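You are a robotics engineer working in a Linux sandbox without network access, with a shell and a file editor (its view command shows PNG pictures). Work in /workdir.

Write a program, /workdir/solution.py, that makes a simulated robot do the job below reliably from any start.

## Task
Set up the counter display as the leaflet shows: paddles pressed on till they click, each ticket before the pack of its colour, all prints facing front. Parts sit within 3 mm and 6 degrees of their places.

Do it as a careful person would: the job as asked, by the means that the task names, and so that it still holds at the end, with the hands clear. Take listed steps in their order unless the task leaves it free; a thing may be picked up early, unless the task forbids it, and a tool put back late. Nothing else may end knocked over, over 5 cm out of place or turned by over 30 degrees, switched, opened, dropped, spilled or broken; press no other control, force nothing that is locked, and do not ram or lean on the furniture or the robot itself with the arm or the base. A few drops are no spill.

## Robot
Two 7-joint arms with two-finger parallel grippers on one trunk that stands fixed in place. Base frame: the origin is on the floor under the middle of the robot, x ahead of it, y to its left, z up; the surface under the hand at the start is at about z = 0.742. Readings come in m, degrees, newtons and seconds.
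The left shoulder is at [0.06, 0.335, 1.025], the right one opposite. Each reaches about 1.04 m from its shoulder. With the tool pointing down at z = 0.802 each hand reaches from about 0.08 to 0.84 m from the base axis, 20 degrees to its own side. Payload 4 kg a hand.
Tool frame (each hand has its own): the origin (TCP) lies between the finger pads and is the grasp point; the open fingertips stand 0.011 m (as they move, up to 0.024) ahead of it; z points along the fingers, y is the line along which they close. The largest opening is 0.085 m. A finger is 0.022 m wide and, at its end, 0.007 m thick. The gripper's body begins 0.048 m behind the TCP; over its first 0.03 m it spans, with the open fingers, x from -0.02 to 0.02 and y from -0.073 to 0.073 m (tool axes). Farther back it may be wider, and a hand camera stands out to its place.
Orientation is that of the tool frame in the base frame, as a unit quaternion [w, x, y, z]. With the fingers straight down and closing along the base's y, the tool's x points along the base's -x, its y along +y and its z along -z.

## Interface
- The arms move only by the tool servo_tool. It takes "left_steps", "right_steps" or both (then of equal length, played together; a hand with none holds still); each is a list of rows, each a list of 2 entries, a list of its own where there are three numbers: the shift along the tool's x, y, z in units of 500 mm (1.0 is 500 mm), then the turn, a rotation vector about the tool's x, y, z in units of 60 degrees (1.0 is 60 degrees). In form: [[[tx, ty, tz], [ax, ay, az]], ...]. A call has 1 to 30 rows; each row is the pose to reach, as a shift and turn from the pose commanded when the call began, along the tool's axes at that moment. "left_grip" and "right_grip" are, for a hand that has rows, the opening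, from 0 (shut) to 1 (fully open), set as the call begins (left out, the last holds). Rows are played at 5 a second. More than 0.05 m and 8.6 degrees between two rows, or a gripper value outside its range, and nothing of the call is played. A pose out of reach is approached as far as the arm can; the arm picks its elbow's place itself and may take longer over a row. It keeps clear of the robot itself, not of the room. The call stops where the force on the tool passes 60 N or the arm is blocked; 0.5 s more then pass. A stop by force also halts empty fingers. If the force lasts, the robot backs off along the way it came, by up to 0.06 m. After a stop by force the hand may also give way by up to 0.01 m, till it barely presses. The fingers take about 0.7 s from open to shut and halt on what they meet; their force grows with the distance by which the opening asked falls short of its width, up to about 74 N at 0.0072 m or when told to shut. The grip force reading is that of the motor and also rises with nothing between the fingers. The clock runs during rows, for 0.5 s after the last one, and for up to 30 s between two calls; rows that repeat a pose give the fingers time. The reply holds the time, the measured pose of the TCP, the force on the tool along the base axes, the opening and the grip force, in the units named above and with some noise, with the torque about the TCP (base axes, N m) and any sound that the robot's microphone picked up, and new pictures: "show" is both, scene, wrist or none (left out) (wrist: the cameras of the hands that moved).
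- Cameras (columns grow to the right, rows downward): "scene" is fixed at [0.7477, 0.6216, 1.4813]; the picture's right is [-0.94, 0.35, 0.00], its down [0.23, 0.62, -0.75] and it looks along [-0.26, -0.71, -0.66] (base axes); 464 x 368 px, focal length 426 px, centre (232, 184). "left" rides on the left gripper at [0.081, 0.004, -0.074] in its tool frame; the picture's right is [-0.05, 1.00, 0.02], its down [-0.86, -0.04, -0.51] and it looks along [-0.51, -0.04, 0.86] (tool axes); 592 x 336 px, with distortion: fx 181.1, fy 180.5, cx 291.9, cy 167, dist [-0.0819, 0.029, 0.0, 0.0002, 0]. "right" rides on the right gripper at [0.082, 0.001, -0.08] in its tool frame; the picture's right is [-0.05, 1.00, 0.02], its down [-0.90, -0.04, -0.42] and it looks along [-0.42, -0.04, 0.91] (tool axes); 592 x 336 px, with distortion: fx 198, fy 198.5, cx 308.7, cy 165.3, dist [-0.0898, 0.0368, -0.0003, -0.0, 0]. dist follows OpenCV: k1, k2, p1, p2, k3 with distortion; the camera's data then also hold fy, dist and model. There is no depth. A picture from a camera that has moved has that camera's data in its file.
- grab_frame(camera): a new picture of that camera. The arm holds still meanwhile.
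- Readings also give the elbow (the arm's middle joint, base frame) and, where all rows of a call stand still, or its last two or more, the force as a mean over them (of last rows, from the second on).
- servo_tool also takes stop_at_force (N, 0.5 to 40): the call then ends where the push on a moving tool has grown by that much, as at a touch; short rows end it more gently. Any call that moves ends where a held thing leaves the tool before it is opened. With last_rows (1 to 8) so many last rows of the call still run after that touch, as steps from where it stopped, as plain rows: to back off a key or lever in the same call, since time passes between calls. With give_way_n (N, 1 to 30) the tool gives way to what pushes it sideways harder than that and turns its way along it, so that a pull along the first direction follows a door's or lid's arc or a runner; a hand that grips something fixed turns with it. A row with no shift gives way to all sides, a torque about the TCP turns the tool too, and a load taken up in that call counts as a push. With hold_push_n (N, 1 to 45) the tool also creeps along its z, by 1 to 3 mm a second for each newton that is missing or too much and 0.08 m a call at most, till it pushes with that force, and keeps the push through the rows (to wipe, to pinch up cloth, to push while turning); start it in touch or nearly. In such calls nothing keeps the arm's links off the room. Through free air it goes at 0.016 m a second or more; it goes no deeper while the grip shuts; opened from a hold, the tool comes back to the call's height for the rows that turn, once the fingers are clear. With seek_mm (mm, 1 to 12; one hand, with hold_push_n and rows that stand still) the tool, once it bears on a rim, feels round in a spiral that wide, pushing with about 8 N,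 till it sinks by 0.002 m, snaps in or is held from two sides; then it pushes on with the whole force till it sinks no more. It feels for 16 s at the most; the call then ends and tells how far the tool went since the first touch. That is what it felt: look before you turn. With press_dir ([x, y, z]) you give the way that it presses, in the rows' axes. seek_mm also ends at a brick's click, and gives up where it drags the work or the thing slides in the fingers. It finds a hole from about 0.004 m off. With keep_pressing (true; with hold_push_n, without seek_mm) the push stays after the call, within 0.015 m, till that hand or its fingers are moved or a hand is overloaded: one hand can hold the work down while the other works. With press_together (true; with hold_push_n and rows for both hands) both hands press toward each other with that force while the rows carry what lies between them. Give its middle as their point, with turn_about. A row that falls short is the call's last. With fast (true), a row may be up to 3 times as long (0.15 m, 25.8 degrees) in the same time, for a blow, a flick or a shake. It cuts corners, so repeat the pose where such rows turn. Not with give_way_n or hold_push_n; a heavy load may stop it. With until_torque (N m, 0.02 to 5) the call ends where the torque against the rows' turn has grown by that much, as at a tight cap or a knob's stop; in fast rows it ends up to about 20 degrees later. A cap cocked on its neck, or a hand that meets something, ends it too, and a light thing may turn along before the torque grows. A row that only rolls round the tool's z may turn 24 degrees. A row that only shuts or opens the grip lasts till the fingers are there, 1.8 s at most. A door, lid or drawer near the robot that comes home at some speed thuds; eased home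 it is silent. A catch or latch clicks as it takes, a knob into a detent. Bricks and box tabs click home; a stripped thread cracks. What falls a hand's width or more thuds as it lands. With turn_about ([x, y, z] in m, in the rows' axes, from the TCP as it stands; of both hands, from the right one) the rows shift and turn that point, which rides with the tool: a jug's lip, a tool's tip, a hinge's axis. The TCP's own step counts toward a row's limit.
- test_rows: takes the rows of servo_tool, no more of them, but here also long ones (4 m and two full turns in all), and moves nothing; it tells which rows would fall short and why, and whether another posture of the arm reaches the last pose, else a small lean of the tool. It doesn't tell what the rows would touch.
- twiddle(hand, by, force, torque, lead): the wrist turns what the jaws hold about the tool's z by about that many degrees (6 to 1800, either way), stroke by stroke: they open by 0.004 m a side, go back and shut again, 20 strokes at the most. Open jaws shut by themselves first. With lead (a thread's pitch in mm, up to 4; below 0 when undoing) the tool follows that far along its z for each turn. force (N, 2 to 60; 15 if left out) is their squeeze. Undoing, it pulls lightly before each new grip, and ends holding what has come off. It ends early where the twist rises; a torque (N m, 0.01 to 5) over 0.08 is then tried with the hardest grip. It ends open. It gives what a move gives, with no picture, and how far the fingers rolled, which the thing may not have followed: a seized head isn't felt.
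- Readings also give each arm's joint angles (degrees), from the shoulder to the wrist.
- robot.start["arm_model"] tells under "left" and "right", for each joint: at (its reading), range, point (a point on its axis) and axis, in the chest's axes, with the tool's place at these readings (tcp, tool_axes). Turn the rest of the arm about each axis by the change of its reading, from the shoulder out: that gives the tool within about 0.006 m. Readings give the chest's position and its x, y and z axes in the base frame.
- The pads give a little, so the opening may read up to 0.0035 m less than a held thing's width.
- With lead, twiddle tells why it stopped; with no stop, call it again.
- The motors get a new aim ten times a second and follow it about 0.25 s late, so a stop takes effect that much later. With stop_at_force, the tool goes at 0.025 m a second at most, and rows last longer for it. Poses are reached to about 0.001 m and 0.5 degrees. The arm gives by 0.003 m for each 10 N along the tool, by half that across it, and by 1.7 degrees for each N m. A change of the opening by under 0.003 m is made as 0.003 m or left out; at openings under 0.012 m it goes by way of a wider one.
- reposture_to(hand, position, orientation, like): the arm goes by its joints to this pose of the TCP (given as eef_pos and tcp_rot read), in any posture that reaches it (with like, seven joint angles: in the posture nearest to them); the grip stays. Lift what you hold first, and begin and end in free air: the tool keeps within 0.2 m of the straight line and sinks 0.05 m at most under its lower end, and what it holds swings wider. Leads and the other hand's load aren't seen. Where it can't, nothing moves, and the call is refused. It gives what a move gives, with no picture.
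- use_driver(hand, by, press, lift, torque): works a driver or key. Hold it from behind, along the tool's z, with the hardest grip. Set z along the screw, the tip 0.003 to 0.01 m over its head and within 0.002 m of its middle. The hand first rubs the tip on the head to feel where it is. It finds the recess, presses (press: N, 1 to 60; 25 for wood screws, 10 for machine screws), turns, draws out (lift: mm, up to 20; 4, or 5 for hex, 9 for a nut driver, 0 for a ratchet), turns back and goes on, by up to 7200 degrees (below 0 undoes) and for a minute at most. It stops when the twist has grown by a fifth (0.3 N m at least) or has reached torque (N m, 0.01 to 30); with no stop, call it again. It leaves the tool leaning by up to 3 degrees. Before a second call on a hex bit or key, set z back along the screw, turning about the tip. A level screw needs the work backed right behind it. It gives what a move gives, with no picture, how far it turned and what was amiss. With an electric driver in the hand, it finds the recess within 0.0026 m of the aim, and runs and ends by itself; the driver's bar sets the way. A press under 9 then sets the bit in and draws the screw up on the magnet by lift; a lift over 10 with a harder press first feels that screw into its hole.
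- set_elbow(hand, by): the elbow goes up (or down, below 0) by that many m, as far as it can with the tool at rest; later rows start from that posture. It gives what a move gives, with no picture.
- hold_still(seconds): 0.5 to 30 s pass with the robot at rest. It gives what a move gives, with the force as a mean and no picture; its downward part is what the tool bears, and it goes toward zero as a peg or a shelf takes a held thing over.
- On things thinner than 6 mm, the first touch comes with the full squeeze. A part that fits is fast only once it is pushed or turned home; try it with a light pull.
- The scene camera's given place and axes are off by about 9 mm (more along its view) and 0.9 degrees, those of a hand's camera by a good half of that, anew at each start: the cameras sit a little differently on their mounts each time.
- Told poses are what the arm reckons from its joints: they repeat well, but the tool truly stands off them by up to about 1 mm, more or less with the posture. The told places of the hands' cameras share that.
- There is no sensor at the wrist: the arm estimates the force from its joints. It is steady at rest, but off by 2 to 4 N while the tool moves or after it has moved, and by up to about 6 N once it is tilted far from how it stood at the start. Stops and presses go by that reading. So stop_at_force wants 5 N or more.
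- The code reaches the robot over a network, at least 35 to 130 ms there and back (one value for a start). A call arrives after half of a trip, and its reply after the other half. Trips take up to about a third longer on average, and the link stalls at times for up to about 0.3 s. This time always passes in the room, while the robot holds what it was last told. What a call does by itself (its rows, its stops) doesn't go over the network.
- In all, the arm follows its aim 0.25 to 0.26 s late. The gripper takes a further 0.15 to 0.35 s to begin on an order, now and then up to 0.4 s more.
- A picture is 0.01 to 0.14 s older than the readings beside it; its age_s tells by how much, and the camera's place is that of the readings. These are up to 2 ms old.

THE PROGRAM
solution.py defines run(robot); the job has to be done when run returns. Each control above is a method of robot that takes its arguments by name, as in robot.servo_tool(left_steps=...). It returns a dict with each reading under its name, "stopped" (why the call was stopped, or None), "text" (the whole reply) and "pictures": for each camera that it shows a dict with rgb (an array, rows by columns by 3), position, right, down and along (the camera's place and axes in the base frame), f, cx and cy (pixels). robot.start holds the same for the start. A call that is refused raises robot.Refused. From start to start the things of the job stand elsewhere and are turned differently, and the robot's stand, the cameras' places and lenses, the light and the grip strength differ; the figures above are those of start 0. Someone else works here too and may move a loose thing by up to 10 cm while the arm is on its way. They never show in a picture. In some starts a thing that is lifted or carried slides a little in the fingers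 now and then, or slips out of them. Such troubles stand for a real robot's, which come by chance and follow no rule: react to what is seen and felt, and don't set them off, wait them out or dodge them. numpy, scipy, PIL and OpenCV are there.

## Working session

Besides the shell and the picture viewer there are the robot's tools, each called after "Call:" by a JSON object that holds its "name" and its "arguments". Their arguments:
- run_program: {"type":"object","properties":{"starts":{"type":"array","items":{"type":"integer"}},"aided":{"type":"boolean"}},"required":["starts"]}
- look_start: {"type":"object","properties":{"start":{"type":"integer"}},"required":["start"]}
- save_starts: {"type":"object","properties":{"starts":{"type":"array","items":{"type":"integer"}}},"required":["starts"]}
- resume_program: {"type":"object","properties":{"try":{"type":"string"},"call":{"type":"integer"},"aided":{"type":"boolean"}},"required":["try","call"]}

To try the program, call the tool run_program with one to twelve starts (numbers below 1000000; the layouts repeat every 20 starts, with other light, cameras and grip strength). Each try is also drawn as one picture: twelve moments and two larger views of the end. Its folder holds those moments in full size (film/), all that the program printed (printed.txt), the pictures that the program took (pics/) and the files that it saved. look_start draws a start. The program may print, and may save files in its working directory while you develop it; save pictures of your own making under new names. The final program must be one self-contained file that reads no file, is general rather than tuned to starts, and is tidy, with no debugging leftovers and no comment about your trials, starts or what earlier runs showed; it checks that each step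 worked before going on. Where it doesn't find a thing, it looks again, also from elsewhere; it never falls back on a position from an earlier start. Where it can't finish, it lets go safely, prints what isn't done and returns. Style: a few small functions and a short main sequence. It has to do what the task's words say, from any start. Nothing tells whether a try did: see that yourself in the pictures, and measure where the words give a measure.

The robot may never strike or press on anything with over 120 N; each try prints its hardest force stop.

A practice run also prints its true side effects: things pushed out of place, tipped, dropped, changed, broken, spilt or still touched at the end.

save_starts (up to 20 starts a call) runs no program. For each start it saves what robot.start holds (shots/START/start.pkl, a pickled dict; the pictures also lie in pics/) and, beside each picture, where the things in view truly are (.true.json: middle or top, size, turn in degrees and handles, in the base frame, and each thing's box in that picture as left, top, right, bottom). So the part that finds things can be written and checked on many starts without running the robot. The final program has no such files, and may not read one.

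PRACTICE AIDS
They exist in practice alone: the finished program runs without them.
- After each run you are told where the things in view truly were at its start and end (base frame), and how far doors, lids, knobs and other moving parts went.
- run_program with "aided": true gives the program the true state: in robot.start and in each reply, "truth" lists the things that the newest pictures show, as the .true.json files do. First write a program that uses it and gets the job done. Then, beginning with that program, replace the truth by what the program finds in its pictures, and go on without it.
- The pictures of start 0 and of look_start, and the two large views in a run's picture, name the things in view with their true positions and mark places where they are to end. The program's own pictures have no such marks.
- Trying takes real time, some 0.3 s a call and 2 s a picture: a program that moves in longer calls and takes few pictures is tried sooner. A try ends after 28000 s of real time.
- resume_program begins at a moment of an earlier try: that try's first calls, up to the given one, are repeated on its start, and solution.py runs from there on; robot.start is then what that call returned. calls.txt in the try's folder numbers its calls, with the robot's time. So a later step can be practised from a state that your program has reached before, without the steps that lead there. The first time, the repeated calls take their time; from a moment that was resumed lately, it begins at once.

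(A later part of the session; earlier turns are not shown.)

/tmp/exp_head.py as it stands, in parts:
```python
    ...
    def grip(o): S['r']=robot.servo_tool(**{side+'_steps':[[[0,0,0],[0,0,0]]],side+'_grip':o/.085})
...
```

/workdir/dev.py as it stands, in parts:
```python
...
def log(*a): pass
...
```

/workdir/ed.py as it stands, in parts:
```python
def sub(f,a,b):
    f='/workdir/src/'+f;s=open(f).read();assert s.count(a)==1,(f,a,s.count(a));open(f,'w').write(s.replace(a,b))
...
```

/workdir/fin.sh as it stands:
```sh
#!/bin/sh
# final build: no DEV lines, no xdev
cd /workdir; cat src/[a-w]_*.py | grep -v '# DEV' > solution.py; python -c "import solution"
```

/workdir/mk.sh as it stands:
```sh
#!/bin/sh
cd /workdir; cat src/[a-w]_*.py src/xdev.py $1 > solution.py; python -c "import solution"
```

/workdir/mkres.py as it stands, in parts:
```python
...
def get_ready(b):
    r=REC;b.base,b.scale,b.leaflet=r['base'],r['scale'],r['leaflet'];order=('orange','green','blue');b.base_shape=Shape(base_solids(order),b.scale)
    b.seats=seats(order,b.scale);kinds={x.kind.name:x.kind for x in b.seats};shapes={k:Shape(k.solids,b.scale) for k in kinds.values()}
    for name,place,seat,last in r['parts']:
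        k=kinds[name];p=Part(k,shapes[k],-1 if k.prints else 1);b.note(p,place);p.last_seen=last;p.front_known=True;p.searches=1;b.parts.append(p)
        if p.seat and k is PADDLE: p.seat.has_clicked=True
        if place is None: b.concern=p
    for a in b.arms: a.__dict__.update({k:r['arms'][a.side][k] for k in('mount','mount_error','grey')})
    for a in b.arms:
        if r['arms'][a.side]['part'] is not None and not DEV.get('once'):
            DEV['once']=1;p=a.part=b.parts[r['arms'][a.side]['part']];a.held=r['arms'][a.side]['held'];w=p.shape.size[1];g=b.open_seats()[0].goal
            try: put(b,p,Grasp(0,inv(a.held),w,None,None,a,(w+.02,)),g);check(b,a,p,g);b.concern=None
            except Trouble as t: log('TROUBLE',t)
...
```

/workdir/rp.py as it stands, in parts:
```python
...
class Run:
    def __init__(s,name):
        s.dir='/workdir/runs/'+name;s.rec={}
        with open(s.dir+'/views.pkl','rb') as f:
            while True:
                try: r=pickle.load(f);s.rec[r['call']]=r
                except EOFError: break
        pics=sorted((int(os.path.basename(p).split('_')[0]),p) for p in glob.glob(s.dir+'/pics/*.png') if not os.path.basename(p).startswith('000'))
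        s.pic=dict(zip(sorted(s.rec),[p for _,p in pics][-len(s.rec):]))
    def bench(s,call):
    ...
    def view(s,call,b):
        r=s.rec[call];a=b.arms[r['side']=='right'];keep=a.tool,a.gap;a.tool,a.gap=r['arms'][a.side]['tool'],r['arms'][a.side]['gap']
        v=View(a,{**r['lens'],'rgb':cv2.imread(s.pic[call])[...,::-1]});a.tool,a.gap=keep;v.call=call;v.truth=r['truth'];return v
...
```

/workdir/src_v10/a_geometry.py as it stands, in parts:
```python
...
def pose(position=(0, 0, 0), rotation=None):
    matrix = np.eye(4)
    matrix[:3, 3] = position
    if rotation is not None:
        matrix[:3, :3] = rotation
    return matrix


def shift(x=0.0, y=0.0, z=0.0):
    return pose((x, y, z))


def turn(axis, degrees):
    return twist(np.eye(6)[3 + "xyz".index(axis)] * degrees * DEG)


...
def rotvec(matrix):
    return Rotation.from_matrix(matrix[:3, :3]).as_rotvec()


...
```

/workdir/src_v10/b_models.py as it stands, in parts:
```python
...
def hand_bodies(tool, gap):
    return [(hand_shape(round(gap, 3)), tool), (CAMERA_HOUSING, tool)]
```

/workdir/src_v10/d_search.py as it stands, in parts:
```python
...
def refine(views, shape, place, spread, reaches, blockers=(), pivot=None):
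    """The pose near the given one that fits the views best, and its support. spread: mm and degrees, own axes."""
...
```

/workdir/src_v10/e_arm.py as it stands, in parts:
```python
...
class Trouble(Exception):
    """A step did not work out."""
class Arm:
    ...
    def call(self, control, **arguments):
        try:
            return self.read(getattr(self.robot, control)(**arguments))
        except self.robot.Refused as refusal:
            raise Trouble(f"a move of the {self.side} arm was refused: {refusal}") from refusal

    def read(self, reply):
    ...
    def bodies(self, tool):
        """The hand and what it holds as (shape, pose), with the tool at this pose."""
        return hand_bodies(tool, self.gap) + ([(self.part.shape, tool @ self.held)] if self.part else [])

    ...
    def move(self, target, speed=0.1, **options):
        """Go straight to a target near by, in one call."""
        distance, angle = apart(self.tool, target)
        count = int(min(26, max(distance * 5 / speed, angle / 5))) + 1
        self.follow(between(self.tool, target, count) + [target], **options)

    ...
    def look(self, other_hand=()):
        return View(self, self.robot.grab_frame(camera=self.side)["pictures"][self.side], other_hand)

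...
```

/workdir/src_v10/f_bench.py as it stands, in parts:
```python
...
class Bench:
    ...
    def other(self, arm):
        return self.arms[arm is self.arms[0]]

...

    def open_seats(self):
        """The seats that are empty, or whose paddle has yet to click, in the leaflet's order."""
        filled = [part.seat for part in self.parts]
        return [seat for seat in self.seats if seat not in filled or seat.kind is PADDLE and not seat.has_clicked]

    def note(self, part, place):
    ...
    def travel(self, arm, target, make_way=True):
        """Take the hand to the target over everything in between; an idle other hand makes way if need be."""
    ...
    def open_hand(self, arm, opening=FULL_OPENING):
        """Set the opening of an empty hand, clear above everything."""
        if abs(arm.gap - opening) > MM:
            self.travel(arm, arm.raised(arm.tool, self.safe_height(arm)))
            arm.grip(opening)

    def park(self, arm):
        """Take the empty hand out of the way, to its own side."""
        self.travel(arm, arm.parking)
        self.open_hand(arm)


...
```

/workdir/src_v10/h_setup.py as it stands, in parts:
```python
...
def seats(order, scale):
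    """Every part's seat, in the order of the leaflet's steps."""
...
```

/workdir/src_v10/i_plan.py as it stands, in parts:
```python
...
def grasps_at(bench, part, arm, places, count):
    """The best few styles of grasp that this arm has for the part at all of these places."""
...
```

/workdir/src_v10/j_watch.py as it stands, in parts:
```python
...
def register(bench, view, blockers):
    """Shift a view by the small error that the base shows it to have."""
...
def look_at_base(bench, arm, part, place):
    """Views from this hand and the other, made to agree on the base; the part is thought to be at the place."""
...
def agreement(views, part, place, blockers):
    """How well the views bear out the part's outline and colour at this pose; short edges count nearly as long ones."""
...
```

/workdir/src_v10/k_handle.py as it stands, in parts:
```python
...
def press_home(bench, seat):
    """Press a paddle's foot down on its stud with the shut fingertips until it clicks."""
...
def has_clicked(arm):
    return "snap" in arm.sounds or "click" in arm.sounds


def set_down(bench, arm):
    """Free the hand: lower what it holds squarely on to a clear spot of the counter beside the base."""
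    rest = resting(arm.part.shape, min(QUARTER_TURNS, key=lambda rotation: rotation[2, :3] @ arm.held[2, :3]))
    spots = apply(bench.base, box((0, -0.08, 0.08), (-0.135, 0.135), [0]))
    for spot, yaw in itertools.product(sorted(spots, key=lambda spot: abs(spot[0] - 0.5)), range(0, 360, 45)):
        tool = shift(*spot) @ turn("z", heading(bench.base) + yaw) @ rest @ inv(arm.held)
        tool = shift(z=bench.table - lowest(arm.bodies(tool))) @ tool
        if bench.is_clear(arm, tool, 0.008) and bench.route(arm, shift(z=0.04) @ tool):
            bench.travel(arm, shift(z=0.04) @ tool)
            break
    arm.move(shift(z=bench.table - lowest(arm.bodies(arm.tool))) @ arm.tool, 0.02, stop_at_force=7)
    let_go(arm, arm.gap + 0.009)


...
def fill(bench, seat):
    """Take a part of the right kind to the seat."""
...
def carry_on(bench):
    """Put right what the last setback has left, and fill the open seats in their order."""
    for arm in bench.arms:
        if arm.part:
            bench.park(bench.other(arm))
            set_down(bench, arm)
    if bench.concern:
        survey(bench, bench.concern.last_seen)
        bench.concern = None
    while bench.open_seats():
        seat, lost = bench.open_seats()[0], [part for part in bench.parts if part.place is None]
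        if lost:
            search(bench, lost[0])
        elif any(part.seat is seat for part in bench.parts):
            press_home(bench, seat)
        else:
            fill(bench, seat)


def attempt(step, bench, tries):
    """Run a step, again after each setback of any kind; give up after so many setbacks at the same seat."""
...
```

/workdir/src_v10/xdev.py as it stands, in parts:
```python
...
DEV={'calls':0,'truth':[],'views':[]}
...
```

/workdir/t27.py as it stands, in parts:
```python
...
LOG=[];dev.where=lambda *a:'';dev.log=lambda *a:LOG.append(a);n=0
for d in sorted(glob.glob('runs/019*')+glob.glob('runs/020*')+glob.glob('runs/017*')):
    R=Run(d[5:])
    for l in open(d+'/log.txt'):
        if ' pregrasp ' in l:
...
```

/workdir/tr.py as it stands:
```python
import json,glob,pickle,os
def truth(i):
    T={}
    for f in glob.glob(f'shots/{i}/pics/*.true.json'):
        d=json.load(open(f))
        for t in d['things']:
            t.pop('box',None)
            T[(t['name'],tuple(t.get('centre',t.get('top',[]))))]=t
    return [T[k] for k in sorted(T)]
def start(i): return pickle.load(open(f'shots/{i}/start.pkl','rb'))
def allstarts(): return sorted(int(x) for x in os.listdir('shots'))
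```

Call:
{"name": "resume_program", "arguments": {"try": "025_start165", "call": 564, "aided": true}}

```text
start 165: the program ran to its end; ended at 1660 s after 419 calls; force stops 0; side effects: display header is still touched; picture: runs/028_start165/film.png
truly, at the start (base frame, m): divider middle [0.5, 0.331, 0.766], turned 88.0 degrees; divider middle [0.499, 0.291, 0.766], turned 88.0 degrees; divider middle [0.499, 0.261, 0.766], turned 88.0 degrees; divider middle [0.504, 0.19, 0.766], turned 79.0 degrees; cell pack middle [0.436, -0.402, 0.778], turned 70.0 degrees; orange ticket middle [0.326, -0.471, 0.76], turned 94.0 degrees; tea light pack middle [0.463, -0.316, 0.776], turned -75.0 degrees; green ticket middle [0.359, -0.296, 0.76], turned 81.0 degrees; night bulb pack middle [0.411, -0.482, 0.779], turned 87.0 degrees; blue ticket middle [0.351, -0.356, 0.76], turned 83.0 degrees; front fence middle [0.639, 0.226, 0.756], turned 88.0 degrees; header sign middle [0.552, -0.41, 0.816], turned -101.0 degrees; paddle middle [0.456, 0.162, 0.763], turned -82.0 degrees; paddle middle [0.524, 0.134, 0.763], turned -92.0 degrees; paddle middle [0.581, 0.144, 0.763], turned 41.0 degrees; divider board middle [0.544, 0.229, 0.74], turned -92.0 degrees
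truly, at the end (base frame, m): divider middle [0.48, -0.096, 0.769], turned -152.0 degrees; divider middle [0.614, -0.024, 0.769], turned -152.0 degrees; divider middle [0.56, -0.053, 0.769], turned -152.0 degrees; divider middle [0.427, -0.125, 0.769], turned -152.0 degrees; cell pack middle [0.569, -0.004, 0.782], turned -150.0 degrees; orange ticket middle [0.544, 0.042, 0.764], turned -151.0 degrees; tea light pack middle [0.506, -0.047, 0.78], turned -152.0 degrees; green ticket middle [0.477, 0.006, 0.764], turned -152.0 degrees; night bulb pack middle [0.441, -0.087, 0.783], turned -152.0 degrees; blue ticket middle [0.41, -0.03, 0.764], turned -152.0 degrees; front fence middle [0.489, -0.015, 0.76], turned -152.0 degrees; header sign middle [0.557, -0.143, 0.82], turned -152.0 degrees; paddle middle [0.459, -0.122, 0.767], turned -152.0 degrees; paddle middle [0.523, -0.079, 0.767], turned -152.0 degrees; paddle middle [0.581, -0.027, 0.767], turned -152.0 degrees; display base middle [0.518, -0.071, 0.75], turned -152.0 degrees
dy +0.0 7: +1.8/0 20: +1.8/0 end +1.8/0
dy +0.5 7: +1.8/0 20: +0.9/0 end +0.9/0
dy +1.0 7: +0.9/0 20: +1.8/0 end +1.8/0
dy +1.5 7: +0.4/0 20: -0.5/2 end -0.5/2
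dy +2.0 7: +1.8/0 20: +1.8/0 end +1.8/0
dy +2.5 7: +1.8/0 20: -1.4/3 end -1.4/3
dy -0.5 7: +1.8/0 20: +1.8/0 end +1.8/0
dy -1.0 7: -0.5/2 20: -0.5/2 end -0.5/2
dy +0.0 7: +1.8/0 20: +3.1/1 end +3.1/1
dy +1.0 7: +1.8/0 20: +0.4/0 end +1.8/0
dy +2.0 7: +2.6/0 20: -0.5/2 end -0.5/2
dy +3.0 7: +4.0/2 20: +4.0/2 end +4.0/2
dy +3.5 7: +4.5/2 20: +5.4/3 end +5.4/3
dy +0.7 7: +1.8/0 20: +1.8/0 end +1.8/0
dy +0.0 7: +0.4/1 20: +4.0/2 end +4.0/2
dy +1.5 7: +1.8/0 20: -0.5/2 end -0.5/2
dy +0.0 20: +1.8/0 7: +1.8/0 20: +1.8/0 end +1.8/0
dy +0.5 20: +1.8/0 7: +1.8/0 20: +1.8/0 end +1.8/0
dy +1.0 20: +0.9/0 7: +1.8/0 20: +1.8/0 end +1.8/0
dy +1.5 20: +2.6/0 7: +1.8/0 20: +1.8/0 end +1.8/0
dy +2.0 20: +0.4/1 7: +1.8/0 20: +1.8/0 end +1.8/0
dy +2.5 20: +0.9/1 7: +1.8/0 20: -0.5/2 end -0.5/2
dy -0.5 20: +0.9/0 7: +0.9/1 20: +2.6/1 end +1.8/0
dy -1.0 20: +2.2/1 7: -0.5/1 20: -0.5/2 end -0.5/2
dy +0.0 20: +0.9/0 7: +2.2/0 20: +2.2/0 end +2.2/0
dy +1.0 20: +2.2/0 7: +2.2/0 20: +0.9/0 end +0.9/0
dy +2.0 20: +1.8/0 7: +1.8/0 20: +1.8/0 end +1.8/0
dy +3.0 20: +0.9/1 7: +1.8/0 20: +4.0/2 end +4.0/2
dy +3.5 20: +2.2/0 7: +2.2/0 20: +0.9/0 end +0.9/0
dy +0.7 20: +3.1/1 7: +1.8/0 20: +1.8/0 end +1.8/0
dy +0.0 20: -0.5/1 7: +1.8/0 20: +4.0/2 end +4.0/2
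dy +1.5 20: +0.0/2 7: +2.2/0 20: +2.2/0 end +2.2/0
```

```bash
cd /workdir && cat > t31.py <<'E'
from rp import *
import dev,re
dev.where=lambda *a:'';dev.log=lambda *a:None
# true (fence, sign) for run 023
T={140:(502,-129,639,-179),141:(527,-179,663,-146),142:(561,-41,701,-87),143:(600,-38,728,-104),144:(552,27,697,61),146:(517,44,658,70),148:(463,-220,613,-207),152:(520,71,666,57),155:(561,-123,692,-55),156:(448,-32,592,11),157:(508,2,652,25)}
for d in sorted(glob.glob('runs/023*')+glob.glob('runs/019*')+glob.glob('runs/020*')):
    L=open(d+'/log.txt').read()
    if 'PLAN sign' not in L: continue
    c=int(re.findall(r'(\d+) VERIFY',L)[-1]);R=Run(d[5:]);b=R.bench(c);p=[p for p in b.parts if p.kind is SIGN][0];g=b.seats[-1].goal
    V=[R.view(k,b) for k in(c-1,c)]
    for v in V:
        o=b.other(v.arm);v.__init__(v.arm,v.lens,hand_bodies(o.tool,o.gap))
    dev.look_with_both=lambda *a:V;look_at_base(b,V[0].arm,p,b.base@g)
    A=np.arange(-3,3.1,.25);t=time.time();s=[agreement(V,p,b.base@g@turn('x',a),b.bodies(p)) for a in A]
    F=[refine(V,p.shape,b.base@g@turn('x',a),(1,.3,1,1,.2,.3),(3,2,1.5),b.bodies(p),np.zeros(3))[0] for a in(-2.5,-1.2,0,1.2,2.5)]
    F=sorted(((agreement(V,p,f,b.bodies(p)),rotvec(inv(b.base@g)@f)[0]/DEG) for f in F),reverse=True)
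    n=int(d[-3:]);tr='%+.1f'%(norm(np.subtract(T[n][2:],T[n][:2]))-152.9*b.scale*1e3) if n in T else '    '
    print(n,tr,'scan %+.2f %.2f'%(A[np.argmax(s)],max(s)),''.join(str(min(9,int(x*12))) for x in s),*['%+.1f:%.2f'%(a,x) for x,a in F])
E
OMP_NUM_THREADS=1 python t31.py
```

```text
120      scan -0.25 0.56 2222221234662211100000000 -0.4:0.79 -0.8:0.61 -2.5:0.35 +1.0:0.29 +2.8:0.22
121      scan +0.00 0.66 2211122234577533222222222 -0.0:0.74 -1.5:0.39 +1.4:0.35 -2.6:0.33 +2.8:0.26
122      scan -0.25 0.70 2223333446886432222222222 -0.3:0.74 -1.1:0.51 -2.2:0.36 +1.0:0.35 +2.8:0.18
123      scan +1.25 0.59 0001122223333334575332111 +1.2:0.69 +2.6:0.37 -0.0:0.33 -1.4:0.31 -2.4:0.31
124      scan -1.25 0.44 5443334542211101100000000 -1.2:0.61 -2.6:0.45 +0.0:0.29 +0.8:0.26 +2.5:0.08
126      scan -0.50 0.68 2233444456875432211110000 -0.3:0.71 -1.7:0.42 -1.7:0.42 +1.1:0.34 +1.8:0.31
128      scan -0.50 0.46 2334445444555432111110000 -0.1:0.59 -1.7:0.41 -1.7:0.41 +1.4:0.29 +2.0:0.29
131      scan -0.25 0.57 2222222222466322221211111 -0.2:0.73 +1.2:0.34 -1.6:0.31 -1.7:0.31 +2.3:0.26
132      scan -0.25 0.68 4444455555788654332222111 -0.1:0.70 -1.5:0.47 -1.5:0.45 +1.3:0.38 +2.0:0.33
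133      scan +0.00 0.61 3344445555667754444433333 -0.1:0.61 -1.5:0.44 -2.1:0.40 +1.5:0.36 +1.9:0.35
134      scan +0.00 0.52 2223334334466322222222221 +0.1:0.67 -1.4:0.46 -2.5:0.37 +2.2:0.27 +1.2:0.25
135      scan +0.00 0.67 3333333345678765444444333 -0.0:0.69 +1.5:0.40 +2.0:0.36 -1.7:0.34 -2.0:0.31
136      scan -0.25 0.55 2222233223366433332222222 -0.1:0.75 -1.6:0.35 -3.0:0.32 +1.3:0.32 +2.4:0.27
137      scan -0.50 0.78 3334433446985444433222222 -0.4:0.79 -0.7:0.55 +1.1:0.40 -2.3:0.34 +3.1:0.32
138      scan +0.00 0.51 1223333444336421000000000 +0.1:0.68 -2.4:0.34 -1.3:0.34 +1.5:0.26 +2.3:0.25
139      scan +0.00 0.68 2333334444478422222112222 -0.1:0.79 -1.6:0.41 -2.5:0.31 +1.4:0.24 +2.8:0.24
145      scan -1.75 0.67 5555687543333333332222221 -1.5:0.72 -3.0:0.47 -0.1:0.30 +1.0:0.26 +2.2:0.24
147      scan -0.25 0.67 1111123234587443332222111 +0.2:0.68 +1.1:0.39 -1.4:0.37 +2.5:0.28 -2.6:0.26
149      scan +2.50 0.41 0000000001112222334324432 +2.4:0.48 +1.2:0.29 +0.5:0.27 -2.4:0.23 -1.0:0.23
150      scan +0.25 0.68 3344444555457866433344444 +0.0:0.67 -1.1:0.47 -2.3:0.41 +2.4:0.40 +1.5:0.37
153      scan +0.00 0.48 2233444455545421000000000 +0.1:0.62 -1.0:0.42 -2.3:0.40 +2.3:0.30 +1.4:0.27
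154      scan +2.75 0.48 0000000001222223444433355 +2.8:0.61 +1.4:0.41 -0.3:0.35 -1.5:0.31 -3.0:0.31
158      scan +2.25 0.66 0000000001122234555567742 +2.4:0.76 +0.9:0.50 -0.4:0.36 -1.5:0.34 -2.9:0.33
140 -0.1 scan -0.25 0.51 2222333344565433223322222 -0.4:0.52 -1.6:0.36 -2.0:0.36 +1.3:0.35 +2.2:0.27
141 -1.7 scan +1.75 0.62 1111111222223333346775433 +1.7:0.71 +1.7:0.71 +0.3:0.31 -1.3:0.24 -1.8:0.20
142 -0.1 scan -0.25 0.47 2223344444555321011100000 -0.1:0.57 -1.7:0.37 -2.0:0.35 +1.3:0.29 +2.2:0.28
143 +0.5 scan -0.25 0.72 1222333345688533321111111 -0.2:0.66 -1.5:0.38 +1.3:0.36 -2.1:0.34 +2.3:0.29
144 -0.8 scan +0.25 0.63 3443444444557775433333333 +0.1:0.62 -1.1:0.40 +1.5:0.33 +1.9:0.33 -2.2:0.33
146 -0.4 scan +0.00 0.60 3333444444577643322222211 +0.0:0.70 -1.5:0.42 -1.5:0.42 +1.4:0.32 +1.6:0.29
148 -1.6 scan +2.00 0.50 2222222333433344333454322 +2.0:0.58 +1.7:0.50 -0.6:0.39 -1.2:0.31 -2.0:0.30
152 +0.8 scan -0.25 0.58 4443444455576543222111110 +0.1:0.66 -1.4:0.46 +1.2:0.42 +1.6:0.40 -2.5:0.34
155 +0.1 scan -0.50 0.61 2333433445765543332211111 -0.3:0.68 -0.3:0.67 +1.1:0.37 -2.2:0.31 +2.2:0.25
156 +0.5 scan +0.00 0.65 2222222333347743222222222 +0.2:0.74 -1.2:0.39 +1.6:0.33 -2.2:0.32 +2.6:0.25
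157 +0.1 scan -0.25 0.51 3334444444465433332222222 +0.0:0.59 -1.4:0.35 -2.1:0.34 +1.4:0.27 +2.2:0.25
```

```bash
cd /workdir && sed -n 110,200p src/f_bench.py; grep -n "has_clicked" src/*.py | cut -c1-150; sed 's/for k in(c-1,c)\]/for k in(c-1,)]/; s/print(n,tr,.*/print(n,*["%+.1f:%.2f"%(a,x) for x,a in F[:2]],end=" | ")/' t31.py > t32.py; OMP_NUM_THREADS=1 python t32.py
```

```text
    def is_clear(self, arm, tool, margin):
        return clearance(arm.bodies(tool), self.bodies(), margin) >= margin

    def safe_height(self, arm):
        """The least height at which to cross the counter: low with a load, high while a part may stand anywhere."""
        if self.base is None:
            return 0.97
        held = [arm.part for arm in self.arms]
        if not self.parts or any(part.place is None and part not in held for part in self.parts):
            return self.base[2, 3] + CROSSING_HEIGHT + 0.1
        return self.base[2, 3] + (CARRYING_HEIGHT if arm.part and not arm.part.kind.is_soft else CROSSING_HEIGHT)

    def route(self, arm, target):
        """Three legs of poses to the target (up, across, down), or None."""
        if arm.posture(target)[1] is None:
            return None
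        room = min(0.015, self.elbow_room(arm, arm.tool) - 0.003)
        away = unit((arm.tool - self.other(arm).tool)[:2, 3])
        for height, aside in itertools.product(self.safe_height(arm) + np.r_[0, 0.012, 0.035:0.22:0.035], (0, 0.1)):
            start, end = arm.raised(arm.tool, height), arm.raised(target, height)
            via = arm.raised(shift(*aside * away) @ start, height)
            across = min((between(via, end, None, way) for way in (False, True)), key=lambda way: wrist_jump(arm, way))
            across = between(start, via) + across if aside else across
            up, down = between(arm.tool, start), between(end, target)
            if (all(self.elbow_room(arm, tool) >= room for tool in down + up + across)
                    and all(self.is_clear(arm, tool, 0.018) for tool in across)):
                return up, across, down
        return None

    def can_reach(self, arm, tool):
        return self.elbow_room(arm, tool) >= 0.03 and self.is_clear(arm, tool, 0.03) and bool(self.route(arm, tool))

    def swing(self, arm, target):
        """Take the hand by its joints, into an easy posture, to high above the target."""
        high = self.base[2, 3] + 0.24 if self.base is not None else 1.0
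        arm.move(arm.raised(arm.tool, high), 0.15)
        arm.reposture(arm.raised(target, high))

    def travel(self, arm, target, make_way=True):
        """Take the hand to the target over everything in between; an idle other hand makes way if need be."""
        if arm.is_bent_back and not arm.part:
            self.swing(arm, arm.parking)
        if arm.is_at(target):
            return
        legs, other = self.route(arm, target), self.other(arm)
        if legs is None and make_way and not other.part:
            self.travel(other, other.parking, make_way=False)
            legs = self.route(arm, target)
        if legs is None:
            raise Trouble(f"the {arm.side} hand has no free way")
        up, across, _ = legs
        if not arm.is_at(up[-1]):
            arm.move(up[-1])
        for done in range(0, len(across), 20):
            if not arm.is_at(across[-1]) and arm.is_at((up[-1:] + across)[done], slack=3):
                arm.follow(across[done:done + 20])
        if not arm.is_at(across[-1], slack=3) or arm.room(arm.joints)[:7].min() < 7:
            for tool in [arm.parking] * arm.is_bent_back + [target]:
                self.swing(arm, tool)
            arm.move(across[-1], 0.15)
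        arm.reach(target)

    def open_hand(self, arm, opening=FULL_OPENING):
        """Set the opening of an empty hand, clear above everything."""
        if abs(arm.gap - opening) > MM:
            self.travel(arm, arm.raised(arm.tool, self.safe_height(arm)))
            arm.grip(opening)

    def park(self, arm):
        """Take the empty hand out of the way, to its own side."""
        self.travel(arm, arm.parking)
        self.open_hand(arm)


def wrist_jump(arm, poses):
    """The largest change of the last joint between poses on a way; it is large where the way passes its stop."""
    angles = [arm.joints] + [arm.posture(tool)[1] for tool in poses[::-3][::-1]]
    return abs(np.diff([joints[6] for joints in angles if joints is not None])).max(initial=0) + len(poses)
src/f_bench.py:13:    has_clicked: bool = False
src/f_bench.py:76:        return [seat for seat in self.seats if seat not in filled or seat.kind is PADDLE and not seat.has_clicked]
src/g_survey.py:193:        if part.place is not None and norm(part.last_seen - middle) < 0.2 and not (part.seat and part.seat.has_clicked):
src/k_handle.py:192:        if not has_clicked(arm):
src/k_handle.py:194:    seat.has_clicked = has_clicked(arm)
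src/k_handle.py:196:    if not seat.has_clicked:
src/k_handle.py:200:def has_clicked(arm):
src/k_handle.py:238:    seat.has_clicked = seat.kind is PADDLE and has_clicked(arm)
120 -0.4:0.91 -0.9:0.57 | 121 -0.1:0.84 -1.5:0.17 | 122 -0.3:0.83 -1.7:0.19 | 123 +1.2:0.80 +2.7:0.20 | 124 -1.2:0.65 -0.4:0.40 | 126 -0.3:0.74 -1.6:0.26 | 128 -0.2:0.56 -1.7:0.23 | 131 -0.2:0.88 +1.2:0.16 | 132 -0.1:0.68 -1.4:0.28 | 133 -0.1:0.52 -1.5:0.18 | 134 +0.0:0.77 -1.4:0.32 | 135 -0.0:0.74 +1.5:0.17 | 136 -0.2:0.83 +1.3:0.14 | 137 -0.4:0.87 -0.7:0.43 | 138 +0.1:0.79 -1.3:0.09 | 139 -0.1:0.96 -1.6:0.19 | 145 -1.5:0.83 -3.0:0.33 | 147 -0.1:0.78 -0.7:0.33 | 149 +2.4:0.54 +1.2:0.09 | 150 +0.0:0.74 +2.4:0.30 | 153 +0.1:0.72 -1.0:0.24 | 154 +2.9:0.61 +1.4:0.24 | 158 +2.5:0.87 +0.9:0.42 | 140 -0.4:0.41 -1.9:0.16 | 141 +1.7:0.79 +1.7:0.79 | 142 -0.2:0.62 -1.7:0.22 | 143 -0.2:0.72 +1.3:0.16 | 144 +0.1:0.63 -1.1:0.24 | 146 -0.0:0.77 -1.5:0.23 | 148 +2.1:0.62 +1.5:0.30 | 152 +0.1:0.65 -1.3:0.26 | 155 -0.3:0.66 -0.6:0.56 | 156 +0.2:0.84 -1.1:0.17 | 157 -0.0:0.58 -1.4:0.18 | 
```

```bash
cd /workdir && python - <<'E'
from ed import *
sub('f_bench.py','''    has_clicked: bool = False
''','''    is_secure: bool = False     # a paddle has clicked, the sign stands upright
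''')
sub('f_bench.py','''        """The seats that are empty, or whose paddle has yet to click, in the leaflet's order."""
        filled = [part.seat for part in self.parts]
        return [seat for seat in self.seats if seat not in filled or seat.kind is PADDLE and not seat.has_clicked]
''','''        """The seats that are empty, or whose part has yet to be secured, in the leaflet's order."""
        return [seat for seat in self.seats
                if not self.part_in(seat) or seat.kind in (PADDLE, SIGN) and not seat.is_secure]
''')
sub('f_bench.py','''    def open_seats(self):''','''    def part_in(self, seat):
        return next((part for part in self.parts if part.seat is seat), None)

    def open_seats(self):''')
sub('g_survey.py','part.seat.has_clicked','part.seat.is_secure')
sub('k_handle.py','''    seat.has_clicked = has_clicked(arm)
''','''    seat.is_secure = has_clicked(arm)
''')
sub('k_handle.py','''    if not seat.has_clicked:''','''    if not seat.is_secure:''')
sub('k_handle.py','''seat.has_clicked = seat.kind''','''seat.is_secure = seat.kind''')
sub('k_handle.py','''        elif any(part.seat is seat for part in bench.parts):
            press_home(bench, seat)
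        else:
            fill(bench, seat)
''','''        elif not bench.part_in(seat):
            fill(bench, seat)
        elif seat.kind is PADDLE:
            press_home(bench, seat)
        else:
            stand_upright(bench, seat)
''')
sub('k_handle.py','''def set_down(bench, arm):''','''def stand_upright(bench, seat):
    """The sign has play in its sockets: while it is seen to lean, right it between the nearly shut fingers."""
    part, upright = bench.part_in(seat), bench.base @ seat.goal
    grasp = min(grasp for arm in bench.arms for grasp in grasps_at(bench, part, arm, [upright], 12)
                if grasp.style.axis == "y")
    arm = grasp.arm
    bench.park(bench.other(arm))
    for _ in range(3):
        bench.open_hand(arm, grasp.wide)
        bench.travel(arm, upright @ grasp.hold @ STAND_OFF)
        view = arm.look()
        register(bench, view, bench.bodies()[1:])
        seat.is_secure = lean_of(bench, view, part, upright) < 0.9
        if seat.is_secure:
            return
        tool = arm.tool @ inv(view.tool) @ upright @ grasp.hold
        arm.move(tool, 0.025, stop_at_force=6)
        arm.grip(grasp.width + 0.0045)
        arm.call("hold_still", seconds=2)
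        arm.move(tool @ STAND_OFF, 0.03)
    raise Trouble("the sign leans")


def set_down(bench, arm):''')
open('/workdir/src/j_watch.py','a').write('''

def lean_of(bench, view, part, upright):
    """By how many degrees a view along its top edge shows a part to lean to the front or back from this pose."""
    blockers = bench.bodies(part)
    fits = [refine([view], part.shape, upright @ turn("x", lean), (1, 0.3, 1, 1, 0.2, 0.3), (3, 2, 1.5), blockers,
                   pivot=np.zeros(3))[0] for lean in np.linspace(-2.5, 2.5, 5)]
    place = max(fits, key=lambda place: agreement([view], part, place, blockers))
    log('LEAN %.1f %.2f' % (rotvec(inv(upright) @ place)[0] / DEG, agreement([view], part, place, blockers)), [t['tilt'] for t in DEV['truth'] if 'sign' in t['name'] and 'tilt' in t])  # DEV
    return abs(rotvec(inv(upright) @ place)[0]) / DEG
''')
E
sed -i 's/p.seat.has_clicked=True/p.seat.is_secure=True/' mkres.py; grep -l "\.has_clicked" *.py src/*.py; ./mk.sh; export OMP_NUM_THREADS=1; (python mock.py 7 > /tmp/m11.txt 2>&1 & python mock.py 4 > /tmp/m4.txt 2>&1; wait); for f in /tmp/m11.txt /tmp/m4.txt; do tail -n 4 $f | cut -c1-120; grep -c CRASH $f; grep LEAN $f; done; for s in 019_start124 020_start154 020_start149 020_start158; do grep VERIFY runs/$s/log.txt | tail -1 | cut -c1-30; done
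```

```text
final_v10.py
The display is set up.
sim 870 s, cpu 199 s hits 16
blue tick [ 80 -92  -1] 0; cell pack [-80 -37  -1] -0; divider [112   5  -1] 90; divider [48  5 -1] 90; divider [-48   5
0
The display is set up.
sim 872 s, cpu 223 s hits 15
blue tick [ 80 -92  -1] -0; cell pack [-80 -37  -1] 0; divider [48  5 -1] 90; divider [112   5  -1] 90; divider [-112   
0
645 VERIFY 0.57 0.90 [0.7 4.8 
810 VERIFY 0.64 0.74 [-0.6 -2.
746 VERIFY 0.53 0.71 [0.9 0.2 
628 VERIFY 0.66 0.81 [0.5 -1. 
```

```bash
cd /workdir && cat > tipper.py <<'E'

_sc=stand_clear
def stand_clear(b):
    seat=b.seats[-1]
    while DEV.setdefault('n',0)<8:
        DEV['n']+=1;arm=min(b.arms,key=lambda a:a.gap);tool=arm.tool@inv(STAND_OFF);s=(-1)**DEV['n']
        arm.grip(.024);arm.move(tool,.04);arm.move(tool@shift(y=s*.0165),.01,stop_at_force=5);arm.move(tool,.01);arm.move(tool@STAND_OFF,.04)
        log('TIPPED');seat.is_secure=False;attempt(carry_on,b,3)
    _sc(b)
E
python mkres.py 020_start154 808 && cat tipper.py >> /tmp/res.py && ./mk.sh /tmp/res.py; sed -n '806,811p' runs/020_start154/calls.txt
```

```text
806 1525.2 s grab_frame
807 1528.5 s servo_tool
808 1530.2 s servo_tool
809 1530.3 s grab_frame
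810 1530.4 s grab_frame
811 1535.4 s servo_tool
```

Call:
{"name": "resume_program", "arguments": {"try": "020_start154", "call": 808, "aided": true}}

```text
start 154: the program ran to its end; ended at 1784 s after 136 calls; force stops 0; side effects: none; picture: runs/029_start154/film.png
truly, at the start (base frame, m): divider middle [0.481, 0.176, 0.782], turned 81.0 degrees; divider middle [0.481, 0.096, 0.782], turned 65.0 degrees; divider middle [0.469, 0.065, 0.782], turned 80.0 degrees; divider middle [0.452, 0.041, 0.782], turned 77.0 degrees; cell pack middle [0.447, -0.531, 0.795], turned -97.0 degrees; orange ticket middle [0.33, -0.613, 0.777], turned -94.0 degrees; tea light pack middle [0.41, -0.444, 0.793], turned 23.0 degrees; green ticket middle [0.34, -0.459, 0.777], turned 86.0 degrees; night bulb pack middle [0.404, -0.638, 0.796], turned -90.0 degrees; blue ticket middle [0.357, -0.517, 0.777], turned 90.0 degrees; front fence middle [0.597, 0.028, 0.773], turned 77.0 degrees; header sign middle [0.535, -0.549, 0.834], turned -94.0 degrees; paddle middle [0.368, -0.006, 0.77], turned 169.0 degrees; paddle middle [0.46, -0.022, 0.779], turned -37.0 degrees; paddle middle [0.519, -0.037, 0.779], turned 147.0 degrees; goods board middle [0.436, -0.543, 0.765], turned -94.0 degrees
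truly, at the end (base frame, m): divider middle [0.45, -0.345, 0.786], turned -103.0 degrees; divider middle [0.463, -0.285, 0.786], turned -104.0 degrees; divider middle [0.486, -0.195, 0.786], turned -104.0 degrees; divider middle [0.501, -0.135, 0.786], turned -104.0 degrees; cell pack middle [0.454, -0.155, 0.799], turned -104.0 degrees; orange ticket middle [0.403, -0.143, 0.78], turned -103.0 degrees; tea light pack middle [0.445, -0.233, 0.797], turned -103.0 degrees; green ticket middle [0.384, -0.219, 0.78], turned -104.0 degrees; night bulb pack middle [0.431, -0.309, 0.8], turned -104.0 degrees; blue ticket middle [0.366, -0.294, 0.78], turned -104.0 degrees; front fence middle [0.409, -0.224, 0.777], turned -104.0 degrees; header sign middle [0.552, -0.259, 0.837], turned -104.0 degrees; paddle middle [0.469, -0.318, 0.783], turned -104.0 degrees; paddle middle [0.48, -0.241, 0.783], turned -103.0 degrees; goods board middle [0.436, -0.543, 0.765], turned -94.0 degrees; teal t-shirt middle [0.78, -0.756, 0.775], its own corners (two of the hem, then the upper outer ends) [[0.84, -0.784, 0.749], [0.825, -0.694, 0.749], [0.8, -0.662, 0.749], [0.811, -0.845, 0.749]], the middle of its top edge [0.685, -0.72, 0.749], 20% lying open
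The display is set up.
```

```bash
cd /workdir && d=$(ls -d runs/* | tail -1); echo $d; grep "LEAN\|TIPPED\|TROUBLE\|found" $d/log.txt | cut -c1-90 | tr '\n' ';'
```

```text
runs/029_start154
22 found sign 0.83 sure True TRUE-this [0.3 0.4 -0.5] yaw -0 tilt 3/3;27 LEAN 2.4 0.64 [3];33 LEAN -0.5 0.80 [0];38 TIPPED;39 LEAN 2.5 0.60 [3];45 LEAN -0.6 0.66 [0];50 TIPPED;51 LEAN -2.9 0.57 [3];57 LEAN -0.4 0.82 [0];62 TIPPED;63 LEAN 2.5 0.65 [3];69 LEAN -0.4 0.82 [0];74 TIPPED;75 LEAN -2.9 0.60 [3];81 LEAN -0.5 0.85 [0];86 TIPPED;87 LEAN 2.5 0.64 [3];93 LEAN -0.5 0.84 [0];98 TIPPED;99 LEAN -2.9 0.59 [3];105 LEAN -0.3 0.84 [0];110 TIPPED;111 LEAN 2.5 0.66 [3];117 LEAN -0.6 0.65 [0];122 TIPPED;123 LEAN -2.9 0.62 [3];129 LEAN -0.4 0.84 [0];
```

```bash
cd /workdir && python -c "
from ed import *
sub('k_handle.py','part, upright) < 0.9','part, upright) < 1.1')" && cp -r src src_v11 && ./fin.sh && cp solution.py final_v11.py; grep -c "DEV\|truth" solution.py; awk 'length>120' solution.py | wc -l; wc -l solution.py; md5sum solution.py
```

```text
0
0
1983 solution.py
92b86de244190fa3b9133388fbc842f0  solution.py
```

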